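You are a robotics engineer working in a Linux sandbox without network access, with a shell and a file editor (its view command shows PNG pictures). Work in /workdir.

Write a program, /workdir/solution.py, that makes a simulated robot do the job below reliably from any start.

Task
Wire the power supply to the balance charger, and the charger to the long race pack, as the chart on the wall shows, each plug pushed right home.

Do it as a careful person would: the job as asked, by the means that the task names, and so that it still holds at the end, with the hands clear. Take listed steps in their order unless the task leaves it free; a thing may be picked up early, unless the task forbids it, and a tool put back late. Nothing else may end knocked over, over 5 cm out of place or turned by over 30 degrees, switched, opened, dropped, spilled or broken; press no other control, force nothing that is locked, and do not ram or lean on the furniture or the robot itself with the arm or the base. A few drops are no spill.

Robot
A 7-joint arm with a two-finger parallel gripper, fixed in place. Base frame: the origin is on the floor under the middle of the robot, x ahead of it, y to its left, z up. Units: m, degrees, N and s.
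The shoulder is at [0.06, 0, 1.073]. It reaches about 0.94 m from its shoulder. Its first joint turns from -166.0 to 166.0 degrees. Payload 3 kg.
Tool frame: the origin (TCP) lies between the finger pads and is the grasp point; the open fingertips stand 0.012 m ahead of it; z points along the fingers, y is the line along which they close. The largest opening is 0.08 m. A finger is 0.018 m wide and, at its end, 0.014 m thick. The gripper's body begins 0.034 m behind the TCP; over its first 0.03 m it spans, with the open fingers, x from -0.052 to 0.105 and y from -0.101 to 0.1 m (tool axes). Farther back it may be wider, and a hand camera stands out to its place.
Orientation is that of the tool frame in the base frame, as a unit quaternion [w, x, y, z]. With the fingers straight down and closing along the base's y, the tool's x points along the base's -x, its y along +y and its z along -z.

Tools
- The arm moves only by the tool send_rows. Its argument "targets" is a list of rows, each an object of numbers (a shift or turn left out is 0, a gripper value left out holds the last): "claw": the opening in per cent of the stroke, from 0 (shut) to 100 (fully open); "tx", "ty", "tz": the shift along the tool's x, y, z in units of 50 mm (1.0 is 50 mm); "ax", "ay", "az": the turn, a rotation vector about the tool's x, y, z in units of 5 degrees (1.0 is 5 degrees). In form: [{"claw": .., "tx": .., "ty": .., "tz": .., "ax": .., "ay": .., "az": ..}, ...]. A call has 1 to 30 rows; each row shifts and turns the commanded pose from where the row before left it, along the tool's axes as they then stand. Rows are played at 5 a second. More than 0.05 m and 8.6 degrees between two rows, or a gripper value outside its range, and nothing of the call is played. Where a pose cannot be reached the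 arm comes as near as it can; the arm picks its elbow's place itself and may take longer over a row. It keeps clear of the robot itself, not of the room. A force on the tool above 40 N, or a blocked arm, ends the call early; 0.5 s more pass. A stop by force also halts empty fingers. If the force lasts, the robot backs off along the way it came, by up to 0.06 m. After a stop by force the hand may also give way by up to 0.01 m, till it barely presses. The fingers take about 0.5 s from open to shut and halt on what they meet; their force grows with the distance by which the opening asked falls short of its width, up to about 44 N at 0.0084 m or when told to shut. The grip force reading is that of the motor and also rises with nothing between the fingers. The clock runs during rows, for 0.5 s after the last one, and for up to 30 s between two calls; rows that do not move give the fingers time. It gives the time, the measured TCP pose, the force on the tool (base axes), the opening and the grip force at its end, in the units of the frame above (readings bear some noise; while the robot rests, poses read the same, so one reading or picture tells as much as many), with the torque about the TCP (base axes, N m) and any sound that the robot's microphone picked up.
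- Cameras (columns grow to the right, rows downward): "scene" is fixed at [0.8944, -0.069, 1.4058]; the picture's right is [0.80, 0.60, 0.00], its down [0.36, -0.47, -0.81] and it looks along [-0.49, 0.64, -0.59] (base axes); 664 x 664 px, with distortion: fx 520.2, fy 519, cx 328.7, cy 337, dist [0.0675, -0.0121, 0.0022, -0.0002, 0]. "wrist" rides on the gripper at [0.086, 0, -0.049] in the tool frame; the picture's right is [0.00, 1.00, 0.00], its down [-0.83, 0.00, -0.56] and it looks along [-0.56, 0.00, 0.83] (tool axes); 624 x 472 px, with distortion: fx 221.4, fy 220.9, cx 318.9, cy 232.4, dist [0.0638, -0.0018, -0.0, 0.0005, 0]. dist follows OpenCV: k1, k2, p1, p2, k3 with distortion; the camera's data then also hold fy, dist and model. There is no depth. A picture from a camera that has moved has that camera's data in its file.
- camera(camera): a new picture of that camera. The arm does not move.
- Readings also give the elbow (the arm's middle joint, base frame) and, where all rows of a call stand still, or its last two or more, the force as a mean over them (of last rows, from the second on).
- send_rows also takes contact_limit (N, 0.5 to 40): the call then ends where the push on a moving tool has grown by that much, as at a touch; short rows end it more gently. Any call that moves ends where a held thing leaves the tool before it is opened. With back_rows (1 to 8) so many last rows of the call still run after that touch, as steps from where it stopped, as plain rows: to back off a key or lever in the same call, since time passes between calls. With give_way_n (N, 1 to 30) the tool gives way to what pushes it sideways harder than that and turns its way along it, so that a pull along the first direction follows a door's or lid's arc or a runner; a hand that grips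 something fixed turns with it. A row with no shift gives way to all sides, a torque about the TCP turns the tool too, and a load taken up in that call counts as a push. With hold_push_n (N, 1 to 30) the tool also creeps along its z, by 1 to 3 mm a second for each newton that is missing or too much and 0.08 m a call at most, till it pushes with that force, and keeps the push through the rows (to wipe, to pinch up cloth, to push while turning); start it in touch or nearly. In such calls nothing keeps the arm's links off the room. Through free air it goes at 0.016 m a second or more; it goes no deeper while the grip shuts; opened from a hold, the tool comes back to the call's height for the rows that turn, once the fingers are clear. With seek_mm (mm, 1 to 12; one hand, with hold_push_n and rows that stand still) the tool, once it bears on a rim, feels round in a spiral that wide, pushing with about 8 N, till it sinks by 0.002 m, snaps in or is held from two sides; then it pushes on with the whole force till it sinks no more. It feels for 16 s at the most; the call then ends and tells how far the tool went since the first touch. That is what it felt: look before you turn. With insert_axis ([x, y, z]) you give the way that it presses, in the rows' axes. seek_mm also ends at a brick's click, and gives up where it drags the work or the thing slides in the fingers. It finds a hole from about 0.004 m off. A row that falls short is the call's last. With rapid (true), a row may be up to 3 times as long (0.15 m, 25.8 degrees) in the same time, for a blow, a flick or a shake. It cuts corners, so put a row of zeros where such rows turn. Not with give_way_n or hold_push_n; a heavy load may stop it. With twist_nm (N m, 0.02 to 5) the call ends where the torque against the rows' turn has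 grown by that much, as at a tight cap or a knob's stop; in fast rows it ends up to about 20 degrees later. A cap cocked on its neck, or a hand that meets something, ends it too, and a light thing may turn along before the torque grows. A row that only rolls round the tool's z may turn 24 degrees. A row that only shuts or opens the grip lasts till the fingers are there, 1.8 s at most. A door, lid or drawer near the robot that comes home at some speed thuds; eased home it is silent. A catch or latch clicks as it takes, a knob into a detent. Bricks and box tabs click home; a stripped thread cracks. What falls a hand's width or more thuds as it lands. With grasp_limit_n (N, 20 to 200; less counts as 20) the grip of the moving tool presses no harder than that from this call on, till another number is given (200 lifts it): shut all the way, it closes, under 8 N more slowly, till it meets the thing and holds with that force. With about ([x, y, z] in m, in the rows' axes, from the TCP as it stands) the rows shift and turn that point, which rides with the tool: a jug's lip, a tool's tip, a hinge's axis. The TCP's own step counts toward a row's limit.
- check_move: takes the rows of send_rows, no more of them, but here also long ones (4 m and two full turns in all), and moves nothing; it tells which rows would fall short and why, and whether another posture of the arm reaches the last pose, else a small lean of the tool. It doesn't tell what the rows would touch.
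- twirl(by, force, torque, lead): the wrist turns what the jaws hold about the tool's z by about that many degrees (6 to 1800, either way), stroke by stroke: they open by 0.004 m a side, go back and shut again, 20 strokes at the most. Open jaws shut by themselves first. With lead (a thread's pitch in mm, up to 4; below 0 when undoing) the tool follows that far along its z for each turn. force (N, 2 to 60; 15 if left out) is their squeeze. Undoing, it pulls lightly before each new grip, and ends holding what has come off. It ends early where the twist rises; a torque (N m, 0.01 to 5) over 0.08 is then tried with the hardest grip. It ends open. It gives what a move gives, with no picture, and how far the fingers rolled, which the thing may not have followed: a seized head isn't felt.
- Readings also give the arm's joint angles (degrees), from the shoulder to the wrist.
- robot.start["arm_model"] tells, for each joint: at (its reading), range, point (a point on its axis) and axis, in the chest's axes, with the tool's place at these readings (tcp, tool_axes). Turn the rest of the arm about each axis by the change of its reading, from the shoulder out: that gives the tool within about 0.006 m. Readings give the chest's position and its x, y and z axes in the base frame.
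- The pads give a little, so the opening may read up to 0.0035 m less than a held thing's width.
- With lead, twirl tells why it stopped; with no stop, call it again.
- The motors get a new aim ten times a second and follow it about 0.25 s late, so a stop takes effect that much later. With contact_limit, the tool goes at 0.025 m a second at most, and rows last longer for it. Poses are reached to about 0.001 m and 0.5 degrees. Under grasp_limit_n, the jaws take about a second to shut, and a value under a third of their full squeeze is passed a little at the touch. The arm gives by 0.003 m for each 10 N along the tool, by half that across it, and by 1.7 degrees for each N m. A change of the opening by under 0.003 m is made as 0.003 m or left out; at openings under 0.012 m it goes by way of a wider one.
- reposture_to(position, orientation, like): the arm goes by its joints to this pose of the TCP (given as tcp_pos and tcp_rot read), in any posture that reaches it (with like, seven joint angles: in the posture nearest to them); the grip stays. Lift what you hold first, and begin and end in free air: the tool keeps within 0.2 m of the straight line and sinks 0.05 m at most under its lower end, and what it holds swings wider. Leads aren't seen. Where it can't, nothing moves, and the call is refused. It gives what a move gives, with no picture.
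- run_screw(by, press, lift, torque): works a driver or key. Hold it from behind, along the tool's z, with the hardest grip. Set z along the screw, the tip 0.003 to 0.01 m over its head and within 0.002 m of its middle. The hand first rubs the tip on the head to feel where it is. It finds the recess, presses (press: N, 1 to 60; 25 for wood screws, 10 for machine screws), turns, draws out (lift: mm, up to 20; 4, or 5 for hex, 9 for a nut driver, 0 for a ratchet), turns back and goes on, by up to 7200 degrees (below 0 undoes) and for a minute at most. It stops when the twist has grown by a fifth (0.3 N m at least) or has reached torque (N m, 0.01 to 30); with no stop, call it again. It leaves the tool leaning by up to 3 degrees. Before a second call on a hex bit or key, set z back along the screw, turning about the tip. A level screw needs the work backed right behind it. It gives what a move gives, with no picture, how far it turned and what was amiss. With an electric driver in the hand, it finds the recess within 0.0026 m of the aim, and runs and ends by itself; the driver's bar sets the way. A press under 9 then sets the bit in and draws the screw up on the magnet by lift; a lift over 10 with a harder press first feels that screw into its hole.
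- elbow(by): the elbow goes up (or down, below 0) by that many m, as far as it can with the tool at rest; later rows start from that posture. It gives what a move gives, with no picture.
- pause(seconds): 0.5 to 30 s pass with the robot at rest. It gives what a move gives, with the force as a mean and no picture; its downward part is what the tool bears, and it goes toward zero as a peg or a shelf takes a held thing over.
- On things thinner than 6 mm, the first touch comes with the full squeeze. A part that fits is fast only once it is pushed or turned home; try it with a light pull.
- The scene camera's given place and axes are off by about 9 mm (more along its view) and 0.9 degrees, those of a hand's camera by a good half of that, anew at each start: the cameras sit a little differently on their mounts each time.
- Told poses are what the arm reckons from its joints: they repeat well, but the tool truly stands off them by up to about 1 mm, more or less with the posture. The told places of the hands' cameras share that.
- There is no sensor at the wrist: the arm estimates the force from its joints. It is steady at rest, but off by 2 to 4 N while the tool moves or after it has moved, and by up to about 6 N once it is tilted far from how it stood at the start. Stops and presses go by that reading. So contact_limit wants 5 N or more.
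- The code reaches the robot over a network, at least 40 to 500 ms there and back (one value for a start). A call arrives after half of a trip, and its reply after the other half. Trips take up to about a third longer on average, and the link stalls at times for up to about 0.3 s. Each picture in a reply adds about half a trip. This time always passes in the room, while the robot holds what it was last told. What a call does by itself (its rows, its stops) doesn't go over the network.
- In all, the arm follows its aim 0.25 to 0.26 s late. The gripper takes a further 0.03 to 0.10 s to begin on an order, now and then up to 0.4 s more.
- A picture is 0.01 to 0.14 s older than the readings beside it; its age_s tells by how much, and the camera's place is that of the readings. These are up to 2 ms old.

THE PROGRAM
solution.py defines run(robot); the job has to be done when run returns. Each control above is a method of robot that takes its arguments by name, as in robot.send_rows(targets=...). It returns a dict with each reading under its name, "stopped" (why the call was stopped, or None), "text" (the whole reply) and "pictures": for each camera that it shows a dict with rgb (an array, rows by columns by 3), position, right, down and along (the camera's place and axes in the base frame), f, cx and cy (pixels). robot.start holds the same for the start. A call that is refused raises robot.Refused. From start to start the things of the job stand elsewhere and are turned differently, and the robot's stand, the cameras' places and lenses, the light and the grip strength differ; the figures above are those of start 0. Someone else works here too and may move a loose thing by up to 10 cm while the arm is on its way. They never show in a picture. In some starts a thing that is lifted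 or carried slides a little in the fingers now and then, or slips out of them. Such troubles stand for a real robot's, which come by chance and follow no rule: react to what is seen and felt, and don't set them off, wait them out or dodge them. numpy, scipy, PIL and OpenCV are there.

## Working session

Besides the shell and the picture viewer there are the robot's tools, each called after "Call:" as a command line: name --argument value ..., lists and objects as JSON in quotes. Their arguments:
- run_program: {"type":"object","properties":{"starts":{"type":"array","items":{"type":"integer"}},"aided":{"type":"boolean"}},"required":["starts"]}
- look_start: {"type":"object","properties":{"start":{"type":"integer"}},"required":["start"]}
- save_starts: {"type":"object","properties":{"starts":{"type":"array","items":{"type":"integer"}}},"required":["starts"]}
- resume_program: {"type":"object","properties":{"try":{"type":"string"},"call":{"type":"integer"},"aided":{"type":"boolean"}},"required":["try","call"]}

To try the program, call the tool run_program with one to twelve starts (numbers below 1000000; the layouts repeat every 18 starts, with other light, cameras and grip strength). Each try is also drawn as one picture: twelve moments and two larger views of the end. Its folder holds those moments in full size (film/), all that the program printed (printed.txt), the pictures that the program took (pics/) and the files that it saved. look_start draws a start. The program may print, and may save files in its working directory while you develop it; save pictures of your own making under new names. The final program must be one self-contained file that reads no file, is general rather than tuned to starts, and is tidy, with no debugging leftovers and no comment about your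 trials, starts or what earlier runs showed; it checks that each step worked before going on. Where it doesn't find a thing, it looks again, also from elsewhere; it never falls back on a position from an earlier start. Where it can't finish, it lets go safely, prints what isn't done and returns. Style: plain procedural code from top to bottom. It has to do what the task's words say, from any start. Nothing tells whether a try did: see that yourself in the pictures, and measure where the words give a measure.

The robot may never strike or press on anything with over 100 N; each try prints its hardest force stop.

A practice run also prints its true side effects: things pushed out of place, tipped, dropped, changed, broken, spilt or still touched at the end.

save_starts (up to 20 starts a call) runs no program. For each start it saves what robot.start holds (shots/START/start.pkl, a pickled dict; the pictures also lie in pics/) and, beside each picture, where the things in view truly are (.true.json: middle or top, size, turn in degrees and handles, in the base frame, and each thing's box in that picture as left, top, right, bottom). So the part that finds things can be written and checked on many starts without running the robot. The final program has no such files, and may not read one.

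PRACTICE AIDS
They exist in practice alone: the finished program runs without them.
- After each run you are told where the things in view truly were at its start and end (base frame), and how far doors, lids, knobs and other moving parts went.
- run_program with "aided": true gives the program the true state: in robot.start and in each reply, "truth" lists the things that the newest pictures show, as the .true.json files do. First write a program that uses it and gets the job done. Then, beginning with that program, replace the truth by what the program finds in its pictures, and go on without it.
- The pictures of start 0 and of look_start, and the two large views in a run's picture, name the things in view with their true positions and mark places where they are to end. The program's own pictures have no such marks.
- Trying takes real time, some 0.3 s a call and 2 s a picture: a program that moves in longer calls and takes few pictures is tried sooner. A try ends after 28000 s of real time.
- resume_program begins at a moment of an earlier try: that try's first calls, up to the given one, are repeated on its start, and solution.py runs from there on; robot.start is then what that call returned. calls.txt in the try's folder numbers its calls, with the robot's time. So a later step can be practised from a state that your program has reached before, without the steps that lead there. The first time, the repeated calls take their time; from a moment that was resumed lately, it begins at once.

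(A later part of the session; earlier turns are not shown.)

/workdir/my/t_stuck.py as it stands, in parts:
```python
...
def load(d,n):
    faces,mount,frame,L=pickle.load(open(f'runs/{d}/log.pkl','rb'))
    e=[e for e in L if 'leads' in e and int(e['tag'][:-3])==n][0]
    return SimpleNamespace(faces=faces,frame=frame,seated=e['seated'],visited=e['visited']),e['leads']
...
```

Call:
run_program --starts '[513,514,515,516,517,518,519,520,521]'

```text
start 513: the program ran to its end; ended at 1202 s after 547 calls; force stops 0; side effects: none; picture: runs/043_start513/film.png
truly, at the start (base frame, m): red charging lead middle [0.112, 0.545, 0.753]; red lead plug middle [0.142, 0.655, 0.755], turned -37.0 degrees; red lead plug middle [0.209, 0.604, 0.755], turned -37.0 degrees; black charging lead middle [0.241, 0.451, 0.753]; black lead plug middle [0.255, 0.564, 0.755], turned -29.0 degrees; black lead plug middle [0.329, 0.524, 0.755], turned -29.0 degrees; red charging lead middle [0.441, 0.3, 0.753]; red lead plug middle [0.479, 0.406, 0.755], turned -39.0 degrees; red lead plug middle [0.544, 0.353, 0.755], turned -39.0 degrees; white charging lead middle [0.465, 0.29, 0.753]; white lead plug middle [0.515, 0.389, 0.755], turned -49.0 degrees; white lead plug middle [0.57, 0.326, 0.755], turned -49.0 degrees; black charging lead middle [0.402, 0.182, 0.752]; black lead plug middle [0.485, 0.261, 0.755], turned -68.0 degrees; black lead plug middle [0.516, 0.182, 0.755], turned -68.0 degrees
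truly, at the end (base frame, m): red charging lead middle [0.287, 0.54, 0.774]; red lead plug middle [0.303, 0.664, 0.792], turned -45.0 degrees; red lead plug middle [0.411, 0.555, 0.792], turned -45.0 degrees; black charging lead middle [0.315, 0.512, 0.772]; black lead plug middle [0.331, 0.635, 0.792], turned -45.0 degrees; black lead plug middle [0.438, 0.529, 0.792], turned -45.0 degrees; red charging lead middle [0.486, 0.349, 0.772]; red lead plug middle [0.486, 0.48, 0.792], turned -45.0 degrees; red lead plug middle [0.621, 0.345, 0.792], turned -45.0 degrees; white charging lead middle [0.525, 0.303, 0.774]; white lead plug middle [0.538, 0.425, 0.792], turned -45.0 degrees; white lead plug middle [0.651, 0.311, 0.792], turned -45.0 degrees; black charging lead middle [0.541, 0.31, 0.778]; black lead plug middle [0.513, 0.454, 0.792], turned -45.0 degrees; black lead plug middle [0.685, 0.282, 0.792], turned -45.0 degrees
All five leads are plugged in as the chart shows.

start 514: the program ran to its end; ended at 1203 s after 495 calls; force stops 0; side effects: none; picture: runs/043_start514/film.png
truly, at the start (base frame, m): red charging lead middle [0.065, 0.674, 0.753]; red lead plug middle [0.07, 0.787, 0.755], turned -24.0 degrees; red lead plug middle [0.147, 0.753, 0.755], turned -24.0 degrees; black charging lead middle [0.187, 0.588, 0.753]; black lead plug middle [0.231, 0.693, 0.755], turned -44.0 degrees; black lead plug middle [0.291, 0.634, 0.755], turned -44.0 degrees; red charging lead middle [0.226, 0.442, 0.754]; red lead plug middle [0.268, 0.552, 0.755], turned -39.0 degrees; red lead plug middle [0.317, 0.496, 0.755], turned -36.0 degrees; white charging lead middle [0.276, 0.375, 0.753]; white lead plug middle [0.344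, 0.452, 0.755], turned -64.0 degrees; white lead plug middle [0.39, 0.392, 0.755], turned -63.0 degrees; black charging lead middle [0.492, 0.212, 0.753]; black lead plug middle [0.519, 0.323, 0.755], turned -35.0 degrees; black lead plug middle [0.588, 0.274, 0.755], turned -35.0 degrees
truly, at the end (base frame, m): red charging lead middle [0.181, 0.646, 0.772]; red lead plug middle [0.197, 0.77, 0.792], turned -45.0 degrees; red lead plug middle [0.305, 0.662, 0.792], turned -45.0 degrees; black charging lead middle [0.209, 0.619, 0.771]; black lead plug middle [0.225, 0.741, 0.792], turned -45.0 degrees; black lead plug middle [0.332, 0.635, 0.792], turned -45.0 degrees; red charging lead middle [0.38, 0.453, 0.776]; red lead plug middle [0.38, 0.586, 0.792], turned -45.0 degrees; red lead plug middle [0.515, 0.451, 0.792], turned -45.0 degrees; white charging lead middle [0.422, 0.407, 0.77]; white lead plug middle [0.432, 0.53, 0.792], turned -44.0 degrees; white lead plug middle [0.545, 0.417, 0.792], turned -45.0 degrees; black charging lead middle [0.435, 0.416, 0.779]; black lead plug middle [0.407, 0.56, 0.792], turned -45.0 degrees; black lead plug middle [0.579, 0.388, 0.792], turned -45.0 degrees
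All five leads are plugged in as the chart shows.

start 515: the program ran to its end; ended at 1007 s after 440 calls; force stops 1, the hardest at 40 N; side effects: none; picture: runs/043_start515/film.png
truly, at the start (base frame, m): red charging lead middle [0.123, 0.632, 0.753]; red lead plug middle [0.14, 0.745, 0.755], turned -30.0 degrees; red lead plug middle [0.213, 0.702, 0.755], turned -30.0 degrees; black charging lead middle [0.213, 0.552, 0.753]; black lead plug middle [0.246, 0.661, 0.755], turned -39.0 degrees; black lead plug middle [0.312, 0.608, 0.755], turned -39.0 degrees; red charging lead middle [0.286, 0.427, 0.753]; red lead plug middle [0.341, 0.528, 0.755], turned -49.0 degrees; red lead plug middle [0.394, 0.462, 0.755], turned -52.0 degrees; white charging lead middle [0.307, 0.339, 0.754]; white lead plug middle [0.393, 0.4, 0.755], turned -78.0 degrees; white lead plug middle [0.421, 0.325, 0.755], turned -76.0 degrees; black charging lead middle [0.557, 0.217, 0.753]; black lead plug middle [0.614, 0.315, 0.755], turned -52.0 degrees; black lead plug middle [0.666, 0.249, 0.755], turned -52.0 degrees
truly, at the end (base frame, m): red charging lead middle [0.216, 0.611, 0.774]; red lead plug middle [0.232, 0.734, 0.792], turned -45.0 degrees; red lead plug middle [0.34, 0.626, 0.792], turned -45.0 degrees; black charging lead middle [0.245, 0.582, 0.771]; black lead plug middle [0.261, 0.706, 0.792], turned -44.0 degrees; black lead plug middle [0.367, 0.599, 0.792], turned -45.0 degrees; red charging lead middle [0.416, 0.419, 0.772]; red lead plug middle [0.415, 0.551, 0.792], turned -45.0 degrees; red lead plug middle [0.55, 0.416, 0.792], turned -45.0 degrees; white charging lead middle [0.456, 0.372, 0.77]; white lead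 plug middle [0.467, 0.495, 0.792], turned -44.0 degrees; white lead plug middle [0.58, 0.382, 0.792], turned -45.0 degrees; black charging lead middle [0.47, 0.381, 0.78]; black lead plug middle [0.442, 0.524, 0.792], turned -45.0 degrees; black lead plug middle [0.614, 0.352, 0.792], turned -45.0 degrees
All five leads are plugged in as the chart shows.

start 516: the program ran to its end; ended at 1021 s after 467 calls; force stops 1, the hardest at 40 N; side effects: none; picture: runs/043_start516/film.png
truly, at the start (base frame, m): red charging lead middle [-0.008, 0.654, 0.753]; red lead plug middle [0.074, 0.732, 0.755], turned -68.0 degrees; red lead plug middle [0.106, 0.654, 0.755], turned -68.0 degrees; black charging lead middle [0.21, 0.534, 0.753]; black lead plug middle [0.216, 0.647, 0.755], turned -25.0 degrees; black lead plug middle [0.292, 0.612, 0.755], turned -25.0 degrees; red charging lead middle [0.275, 0.414, 0.753]; red lead plug middle [0.312, 0.522, 0.755], turned -41.0 degrees; red lead plug middle [0.376, 0.467, 0.755], turned -41.0 degrees; white charging lead middle [0.413, 0.289, 0.752]; white lead plug middle [0.431, 0.39, 0.755], turned -23.0 degrees; white lead plug middle [0.508, 0.357, 0.755], turned -23.0 degrees; black charging lead middle [0.434, 0.192, 0.752]; black lead plug middle [0.48, 0.296, 0.755], turned -45.0 degrees; black lead plug middle [0.539, 0.237, 0.755], turned -45.0 degrees; teal club t-shirt middle [0.746, 0.049, 0.798], its own corners (two of the hem, then the upper outer ends) [[0.819, -0.012, 0.757], [0.726, 0.043, 0.756], [0.895, 0.084, 0.766], [0.753, -0.042, 0.755]], the middle of its top edge [0.691, 0.15, 0.758], 12% lying open
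truly, at the end (base frame, m): red charging lead middle [0.217, 0.61, 0.772]; red lead plug middle [0.232, 0.734, 0.792], turned -45.0 degrees; red lead plug middle [0.34, 0.626, 0.792], turned -45.0 degrees; black charging lead middle [0.244, 0.583, 0.771]; black lead plug middle [0.26, 0.706, 0.792], turned -45.0 degrees; black lead plug middle [0.367, 0.599, 0.792], turned -45.0 degrees; red charging lead middle [0.416, 0.418, 0.775]; red lead plug middle [0.415, 0.551, 0.792], turned -45.0 degrees; red lead plug middle [0.55, 0.416, 0.792], turned -45.0 degrees; white charging lead middle [0.45, 0.38, 0.771]; white lead plug middle [0.467, 0.495, 0.792], turned -45.0 degrees; white lead plug middle [0.58, 0.382, 0.792], turned -45.0 degrees; black charging lead middle [0.47, 0.38, 0.781]; black lead plug middle [0.442, 0.524, 0.792], turned -45.0 degrees; black lead plug middle [0.614, 0.353, 0.792], turned -45.0 degrees
All five leads are plugged in as the chart shows.

start 517: the program ran to its end; ended at 1210 s after 548 calls; force stops 1, the hardest at 40 N; side effects: none; picture: runs/043_start517/film.png
truly, at the start (base frame, m): red charging lead middle [-0.032, 0.522, 0.751]; red lead plug middle [0.026, 0.62, 0.755], turned -52.0 degrees; red lead plug middle [0.077, 0.554, 0.755], turned -52.0 degrees; black charging lead middle [0.135, 0.51, 0.753]; black lead plug middle [0.181, 0.609, 0.755], turned -46.0 degrees; black lead plug middle [0.239, 0.562, 0.755], turned -45.0 degrees; red charging lead middle [0.156, 0.504, 0.753]; red lead plug middle [0.223, 0.6, 0.755], turned -57.0 degrees; red lead plug middle [0.264, 0.526, 0.755], turned -52.0 degrees; white charging lead middle [0.29, 0.352, 0.753]; white lead plug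 middle [0.302, 0.462, 0.755], turned -29.0 degrees; white lead plug middle [0.376, 0.422, 0.755], turned -29.0 degrees; black charging lead middle [0.299, 0.259, 0.753]; black lead plug middle [0.39, 0.328, 0.755], turned -73.0 degrees; black lead plug middle [0.411, 0.247, 0.755], turned -75.0 degrees; teal club t-shirt middle [0.711, 0.014, 0.798], its own corners (two of the hem, then the upper outer ends) [[0.783, -0.047, 0.757], [0.69, 0.008, 0.756], [0.859, 0.048, 0.766], [0.718, -0.078, 0.755]], the middle of its top edge [0.656, 0.115, 0.758], 12% lying open
truly, at the end (base frame, m): red charging lead middle [0.18, 0.576, 0.774]; red lead plug middle [0.197, 0.699, 0.792], turned -45.0 degrees; red lead plug middle [0.305, 0.591, 0.792], turned -45.0 degrees; black charging lead middle [0.21, 0.547, 0.771]; black lead plug middle [0.225, 0.671, 0.792], turned -45.0 degrees; black lead plug middle [0.332, 0.564, 0.792], turned -45.0 degrees; red charging lead middle [0.38, 0.382, 0.777]; red lead plug middle [0.38, 0.516, 0.792], turned -45.0 degrees; red lead plug middle [0.515, 0.381, 0.792], turned -45.0 degrees; white charging lead middle [0.421, 0.337, 0.771]; white lead plug middle [0.432, 0.46, 0.792], turned -45.0 degrees; white lead plug middle [0.544, 0.346, 0.792], turned -45.0 degrees; black charging lead middle [0.436, 0.346, 0.775]; black lead plug middle [0.407, 0.489, 0.792], turned -45.0 degrees; black lead plug middle [0.579, 0.317, 0.792], turned -45.0 degrees
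All five leads are plugged in as the chart shows.

start 518: the program ran to its end; ended at 949 s after 439 calls; force stops 0; side effects: none; picture: runs/043_start518/film.png
truly, at the start (base frame, m): red charging lead middle [0.026, 0.557, 0.752]; red lead plug middle [0.027, 0.671, 0.755], turned -23.0 degrees; red lead plug middle [0.105, 0.639, 0.755], turned -23.0 degrees; black charging lead middle [0.14, 0.598, 0.752]; black lead plug middle [0.177, 0.709, 0.755], turned -44.0 degrees; black lead plug middle [0.238, 0.65, 0.755], turned -44.0 degrees; red charging lead middle [0.28, 0.475, 0.753]; red lead plug middle [0.282, 0.589, 0.755], turned -23.0 degrees; red lead plug middle [0.36, 0.556, 0.755], turned -23.0 degrees; white charging lead middle [0.427, 0.34, 0.753]; white lead plug middle [0.455, 0.446, 0.755], turned -40.0 degrees; white lead plug middle [0.519, 0.392, 0.755], turned -40.0 degrees; black charging lead middle [0.277, 0.328, 0.752]; black lead plug middle [0.377, 0.382, 0.755], turned -84.0 degrees; black lead plug middle [0.386, 0.298, 0.755], turned -84.0 degrees; teal club t-shirt middle [0.711, 0.084, 0.798], its own corners (two of the hem, then the upper outer ends) [[0.783, 0.024, 0.757], [0.69, 0.078, 0.756], [0.859, 0.119, 0.766], [0.718, -0.007, 0.755]], the middle of its top edge [0.656, 0.186, 0.758], 12% lying open
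truly, at the end (base frame, m): red charging lead middle [0.181, 0.646, 0.773]; red lead plug middle [0.197, 0.77, 0.792], turned -45.0 degrees; red lead plug middle [0.305, 0.661, 0.792], turned -45.0 degrees; black charging lead middle [0.212, 0.615, 0.772]; black lead plug middle [0.225, 0.741, 0.792], turned -45.0 degrees; black lead plug middle [0.332, 0.635, 0.792], turned -45.0 degrees; red charging lead middle [0.381, 0.453, 0.773]; red lead plug middle [0.38, 0.587, 0.792], turned -45.0 degrees; red lead plug middle [0.515, 0.451, 0.792], turned -45.0 degrees; white charging lead middle [0.425, 0.408, 0.769]; white lead plug middle [0.432, 0.531, 0.792], turned -45.0 degrees; white lead plug middle [0.544, 0.417, 0.792], turned -45.0 degrees; black charging lead middle [0.434, 0.416, 0.78]; black lead plug middle [0.407, 0.56, 0.792], turned -45.0 degrees; black lead plug middle [0.579, 0.388, 0.792], turned -45.0 degrees
All five leads are plugged in as the chart shows.

start 519: the program ran to its end; ended at 1154 s after 469 calls; force stops 1, the hardest at 40 N; side effects: none; picture: runs/043_start519/film.png
truly, at the start (base frame, m): red charging lead middle [-0.09, 0.624, 0.752]; red lead plug middle [-0.008, 0.703, 0.755], turned -68.0 degrees; red lead plug middle [0.024, 0.625, 0.755], turned -68.0 degrees; black charging lead middle [0.096, 0.611, 0.753]; black lead plug middle [0.191, 0.673, 0.755], turned -79.0 degrees; black lead plug middle [0.208, 0.59, 0.755], turned -79.0 degrees; red charging lead middle [0.243, 0.439, 0.753]; red lead plug middle [0.276, 0.548, 0.755], turned -39.0 degrees; red lead plug middle [0.342, 0.496, 0.755], turned -39.0 degrees; white charging lead middle [0.348, 0.309, 0.753]; white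 lead plug middle [0.375, 0.417, 0.755], turned -36.0 degrees; white lead plug middle [0.442, 0.367, 0.755], turned -36.0 degrees; black charging lead middle [0.303, 0.216, 0.752]; black lead plug middle [0.347, 0.32, 0.756], turned -45.0 degrees; black lead plug middle [0.408, 0.262, 0.755], turned -45.0 degrees
truly, at the end (base frame, m): red charging lead middle [0.145, 0.611, 0.773]; red lead plug middle [0.161, 0.734, 0.792], turned -45.0 degrees; red lead plug middle [0.27, 0.626, 0.792], turned -45.0 degrees; black charging lead middle [0.174, 0.583, 0.772]; black lead plug middle [0.19, 0.706, 0.792], turned -45.0 degrees; black lead plug middle [0.297, 0.599, 0.792], turned -45.0 degrees; red charging lead middle [0.346, 0.418, 0.774]; red lead plug middle [0.345, 0.551, 0.792], turned -45.0 degrees; red lead plug middle [0.48, 0.416, 0.792], turned -45.0 degrees; white charging lead middle [0.386, 0.372, 0.771]; white lead plug middle [0.396, 0.495, 0.792], turned -45.0 degrees; white lead plug middle [0.509, 0.382, 0.792], turned -45.0 degrees; black charging lead middle [0.399, 0.38, 0.781]; black lead plug middle [0.372, 0.524, 0.792], turned -45.0 degrees; black lead plug middle [0.543, 0.353, 0.792], turned -45.0 degrees
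All five leads are plugged in as the chart shows.

start 520: the program ran to its end; ended at 1224 s after 520 calls; force stops 0; side effects: none; picture: runs/043_start520/film.png
truly, at the start (base frame, m): red charging lead middle [0.064, 0.621, 0.752]; red lead plug middle [0.155, 0.69, 0.755], turned -75.0 degrees; red lead plug middle [0.177, 0.609, 0.755], turned -75.0 degrees; black charging lead middle [0.301, 0.573, 0.753]; black lead plug middle [0.3, 0.687, 0.755], turned -21.0 degrees; black lead plug middle [0.378, 0.657, 0.755], turned -21.0 degrees; red charging lead middle [0.327, 0.468, 0.753]; red lead plug middle [0.392, 0.561, 0.755], turned -57.0 degrees; red lead plug middle [0.438, 0.491, 0.755], turned -56.0 degrees; white charging lead middle [0.322, 0.359, 0.753]; white lead plug middle [0.371, 0.459, 0.756], turned -50.0 degrees; white lead plug middle [0.428, 0.392, 0.755], turned -50.0 degrees; black charging lead middle [0.371, 0.261, 0.75]; black lead plug middle [0.469, 0.318, 0.755], turned -81.0 degrees; black lead plug middle [0.482, 0.235, 0.755], turned -81.0 degrees
truly, at the end (base frame, m): red charging lead middle [0.287, 0.611, 0.772]; red lead plug middle [0.303, 0.734, 0.792], turned -45.0 degrees; red lead plug middle [0.411, 0.626, 0.792], turned -45.0 degrees; black charging lead middle [0.314, 0.583, 0.773]; black lead plug middle [0.331, 0.706, 0.792], turned -45.0 degrees; black lead plug middle [0.438, 0.599, 0.792], turned -45.0 degrees; red charging lead middle [0.488, 0.418, 0.774]; red lead plug middle [0.486, 0.551, 0.792], turned -45.0 degrees; red lead plug middle [0.621, 0.416, 0.792], turned -45.0 degrees; white charging lead middle [0.528, 0.371, 0.772]; white lead plug middle [0.538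, 0.495, 0.792], turned -44.0 degrees; white lead plug middle [0.651, 0.382, 0.792], turned -45.0 degrees; black charging lead middle [0.542, 0.381, 0.776]; black lead plug middle [0.513, 0.524, 0.792], turned -45.0 degrees; black lead plug middle [0.685, 0.352, 0.792], turned -45.0 degrees
All five leads are plugged in as the chart shows.

start 521: the program ran to its end; ended at 1363 s after 550 calls; force stops 0; side effects: none; picture: runs/043_start521/film.png
truly, at the start (base frame, m): red charging lead middle [0.041, 0.658, 0.753]; red lead plug middle [0.095, 0.758, 0.755], turned -50.0 degrees; red lead plug middle [0.149, 0.694, 0.755], turned -50.0 degrees; black charging lead middle [0.203, 0.506, 0.753]; black lead plug middle [0.266, 0.602, 0.755], turned -56.0 degrees; black lead plug middle [0.313, 0.532, 0.755], turned -54.0 degrees; red charging lead middle [0.24, 0.453, 0.754]; red lead plug middle [0.277, 0.561, 0.755], turned -41.0 degrees; red lead plug middle [0.34, 0.505, 0.755], turned -41.0 degrees; white charging lead middle [0.376, 0.392, 0.753]; white lead plug middle [0.435, 0.486, 0.755], turned -53.0 degrees; white lead plug middle [0.485, 0.418, 0.755], turned -55.0 degrees; black charging lead middle [0.427, 0.305, 0.753]; black lead plug middle [0.528, 0.358, 0.755], turned -85.0 degrees; black lead plug middle [0.536, 0.274, 0.755], turned -84.0 degrees
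truly, at the end (base frame, m): red charging lead middle [0.181, 0.646, 0.772]; red lead plug middle [0.197, 0.77, 0.792], turned -45.0 degrees; red lead plug middle [0.305, 0.661, 0.792], turned -45.0 degrees; black charging lead middle [0.208, 0.619, 0.772]; black lead plug middle [0.225, 0.741, 0.792], turned -45.0 degrees; black lead plug middle [0.332, 0.635, 0.792], turned -45.0 degrees; red charging lead middle [0.38, 0.454, 0.775]; red lead plug middle [0.38, 0.587, 0.792], turned -45.0 degrees; red lead plug middle [0.515, 0.452, 0.792], turned -45.0 degrees; white charging lead middle [0.422, 0.407, 0.771]; white lead plug middle [0.431, 0.53, 0.792], turned -45.0 degrees; white lead plug middle [0.545, 0.418, 0.792], turned -45.0 degrees; black charging lead middle [0.434, 0.416, 0.781]; black lead plug middle [0.407, 0.56, 0.792], turned -45.0 degrees; black lead plug middle [0.579, 0.388, 0.792], turned -45.0 degrees
All five leads are plugged in as the chart shows.
```

```bash
cd /workdir && md5sum solution.py && ls runs/043_start521 && sed -n '100,104p' runs/043_start521/calls.txt | cut -c1-260; cat runs/04[23]_*/calls.txt | cut -d' ' -f5- | sed -E 's/[-0-9.]+/N/g' | cut -c1-150 | sort | uniq -c | sort -rn | head -30
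```

```text
690773455a5fe4edfdd66205e394b2c2  solution.py
calls.txt
film
film.png
pics
printed.txt
solution.py
100 247.3 s send_rows
101 247.6 s camera
102 281.9 s send_rows
103 282.2 s camera
104 286.8 s send_rows
   9006 
```

View /workdir/runs/043_start521/film.png

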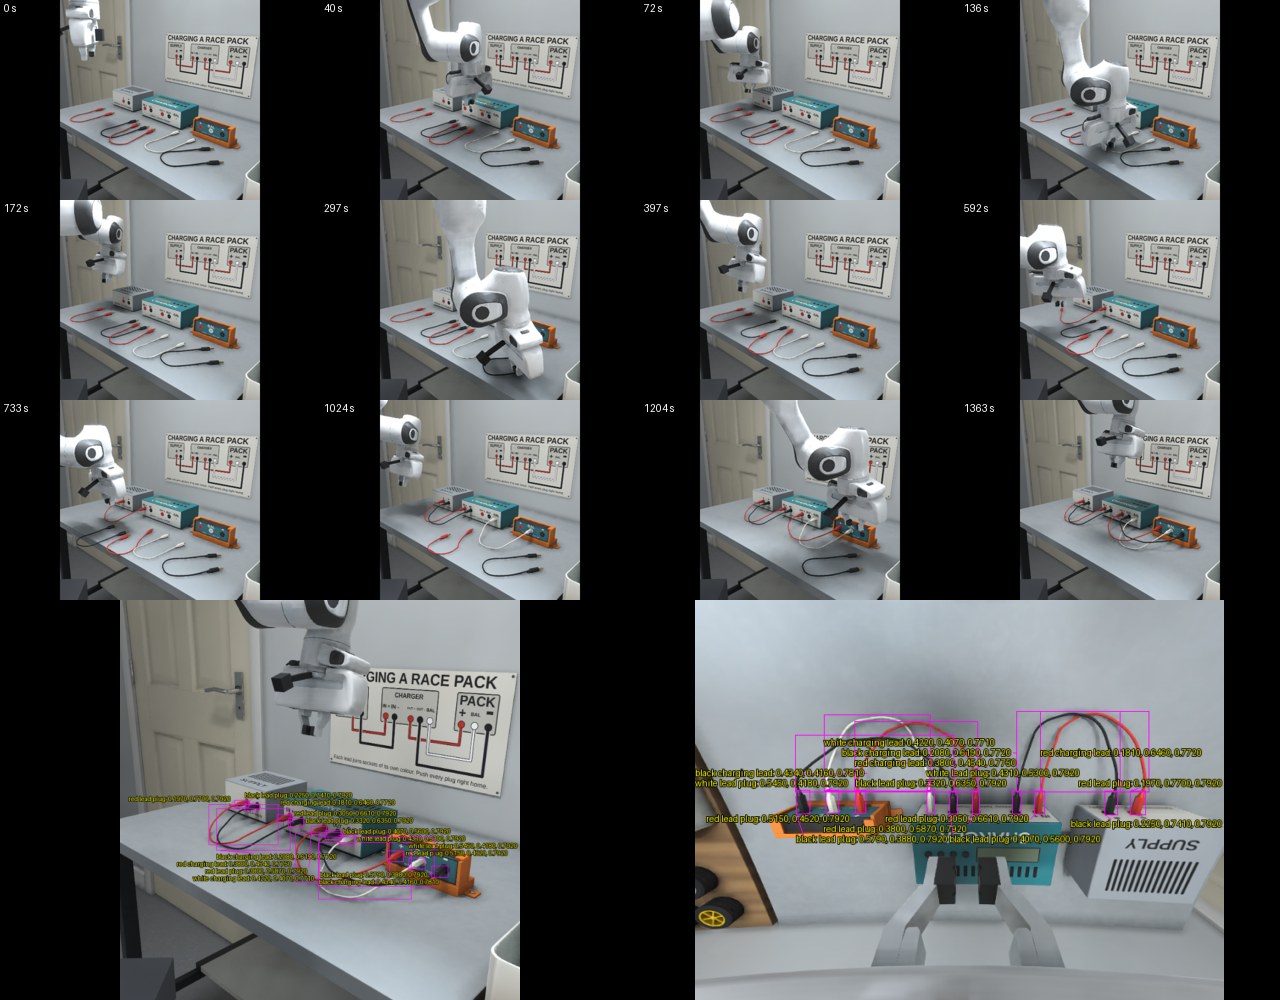

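```bash
cd /workdir && ls runs/043_start521/pics | wc -l && python3 - <<'E'
import glob,json,numpy as np
for d in sorted(glob.glob('runs/04[23]_*')):
    fs=sorted(glob.glob(d+'/pics/*wrist*.json'),key=lambda f:int(f.split('/')[-1].split('_')[0]))
    z=np.array([json.load(open(f))['position'][2] for f in fs])-0.75
    calls=[l.split()[3] for l in open(d+'/calls.txt')]
    print(d[5:],len(fs),calls.count('camera'),'at socket',int((z<0.1).sum()),'carried',int(((z>=0.1)&(z<0.118)).sum()),np.sort(z[z<0.16]).round(3)[[0,9,10,11,19,20,21]] if (z<0.16).sum()>21 else np.sort(z[z<0.16]).round(3))
E
```

```text
412
042_start504 223 222 at socket 10 carried 10 [0.085 0.087 0.108 0.109 0.111 0.118 0.129]
042_start505 173 172 at socket 10 carried 10 [0.085 0.088 0.109 0.109 0.11  0.119 0.13 ]
042_start506 153 152 at socket 10 carried 10 [0.084 0.087 0.108 0.108 0.109 0.118 0.128]
042_start507 173 172 at socket 10 carried 10 [0.085 0.088 0.108 0.109 0.11  0.118 0.129]
042_start508 194 194 at socket 10 carried 10 [0.085 0.087 0.108 0.109 0.11  0.119 0.129]
042_start509 193 192 at socket 10 carried 10 [0.084 0.086 0.108 0.108 0.109 0.118 0.128]
042_start510 203 202 at socket 10 carried 10 [0.084 0.087 0.108 0.108 0.11  0.119 0.129]
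042_start511 183 182 at socket 10 carried 11 [0.085 0.087 0.107 0.108 0.11  0.117 0.129]
042_start512 183 182 at socket 10 carried 10 [0.085 0.087 0.108 0.108 0.11  0.118 0.128]
043_start513 203 202 at socket 10 carried 10 [0.085 0.087 0.108 0.109 0.11  0.119 0.129]
043_start514 183 182 at socket 10 carried 10 [0.085 0.087 0.109 0.109 0.11  0.118 0.128]
043_start515 163 162 at socket 10 carried 11 [0.085 0.087 0.108 0.108 0.109 0.118 0.129]
043_start516 173 172 at socket 10 carried 11 [0.084 0.086 0.108 0.108 0.11  0.118 0.127]
043_start517 203 202 at socket 10 carried 11 [0.084 0.086 0.107 0.108 0.109 0.118 0.129]
043_start518 163 162 at socket 10 carried 10 [0.085 0.087 0.108 0.108 0.11  0.119 0.128]
043_start519 173 172 at socket 10 carried 10 [0.085 0.087 0.107 0.108 0.11  0.119 0.129]
043_start520 193 192 at socket 10 carried 10 [0.085 0.087 0.109 0.109 0.11  0.119 0.128]
043_start521 204 204 at socket 10 carried 10 [0.086 0.089 0.109 0.109 0.113 0.121 0.13 ]
```

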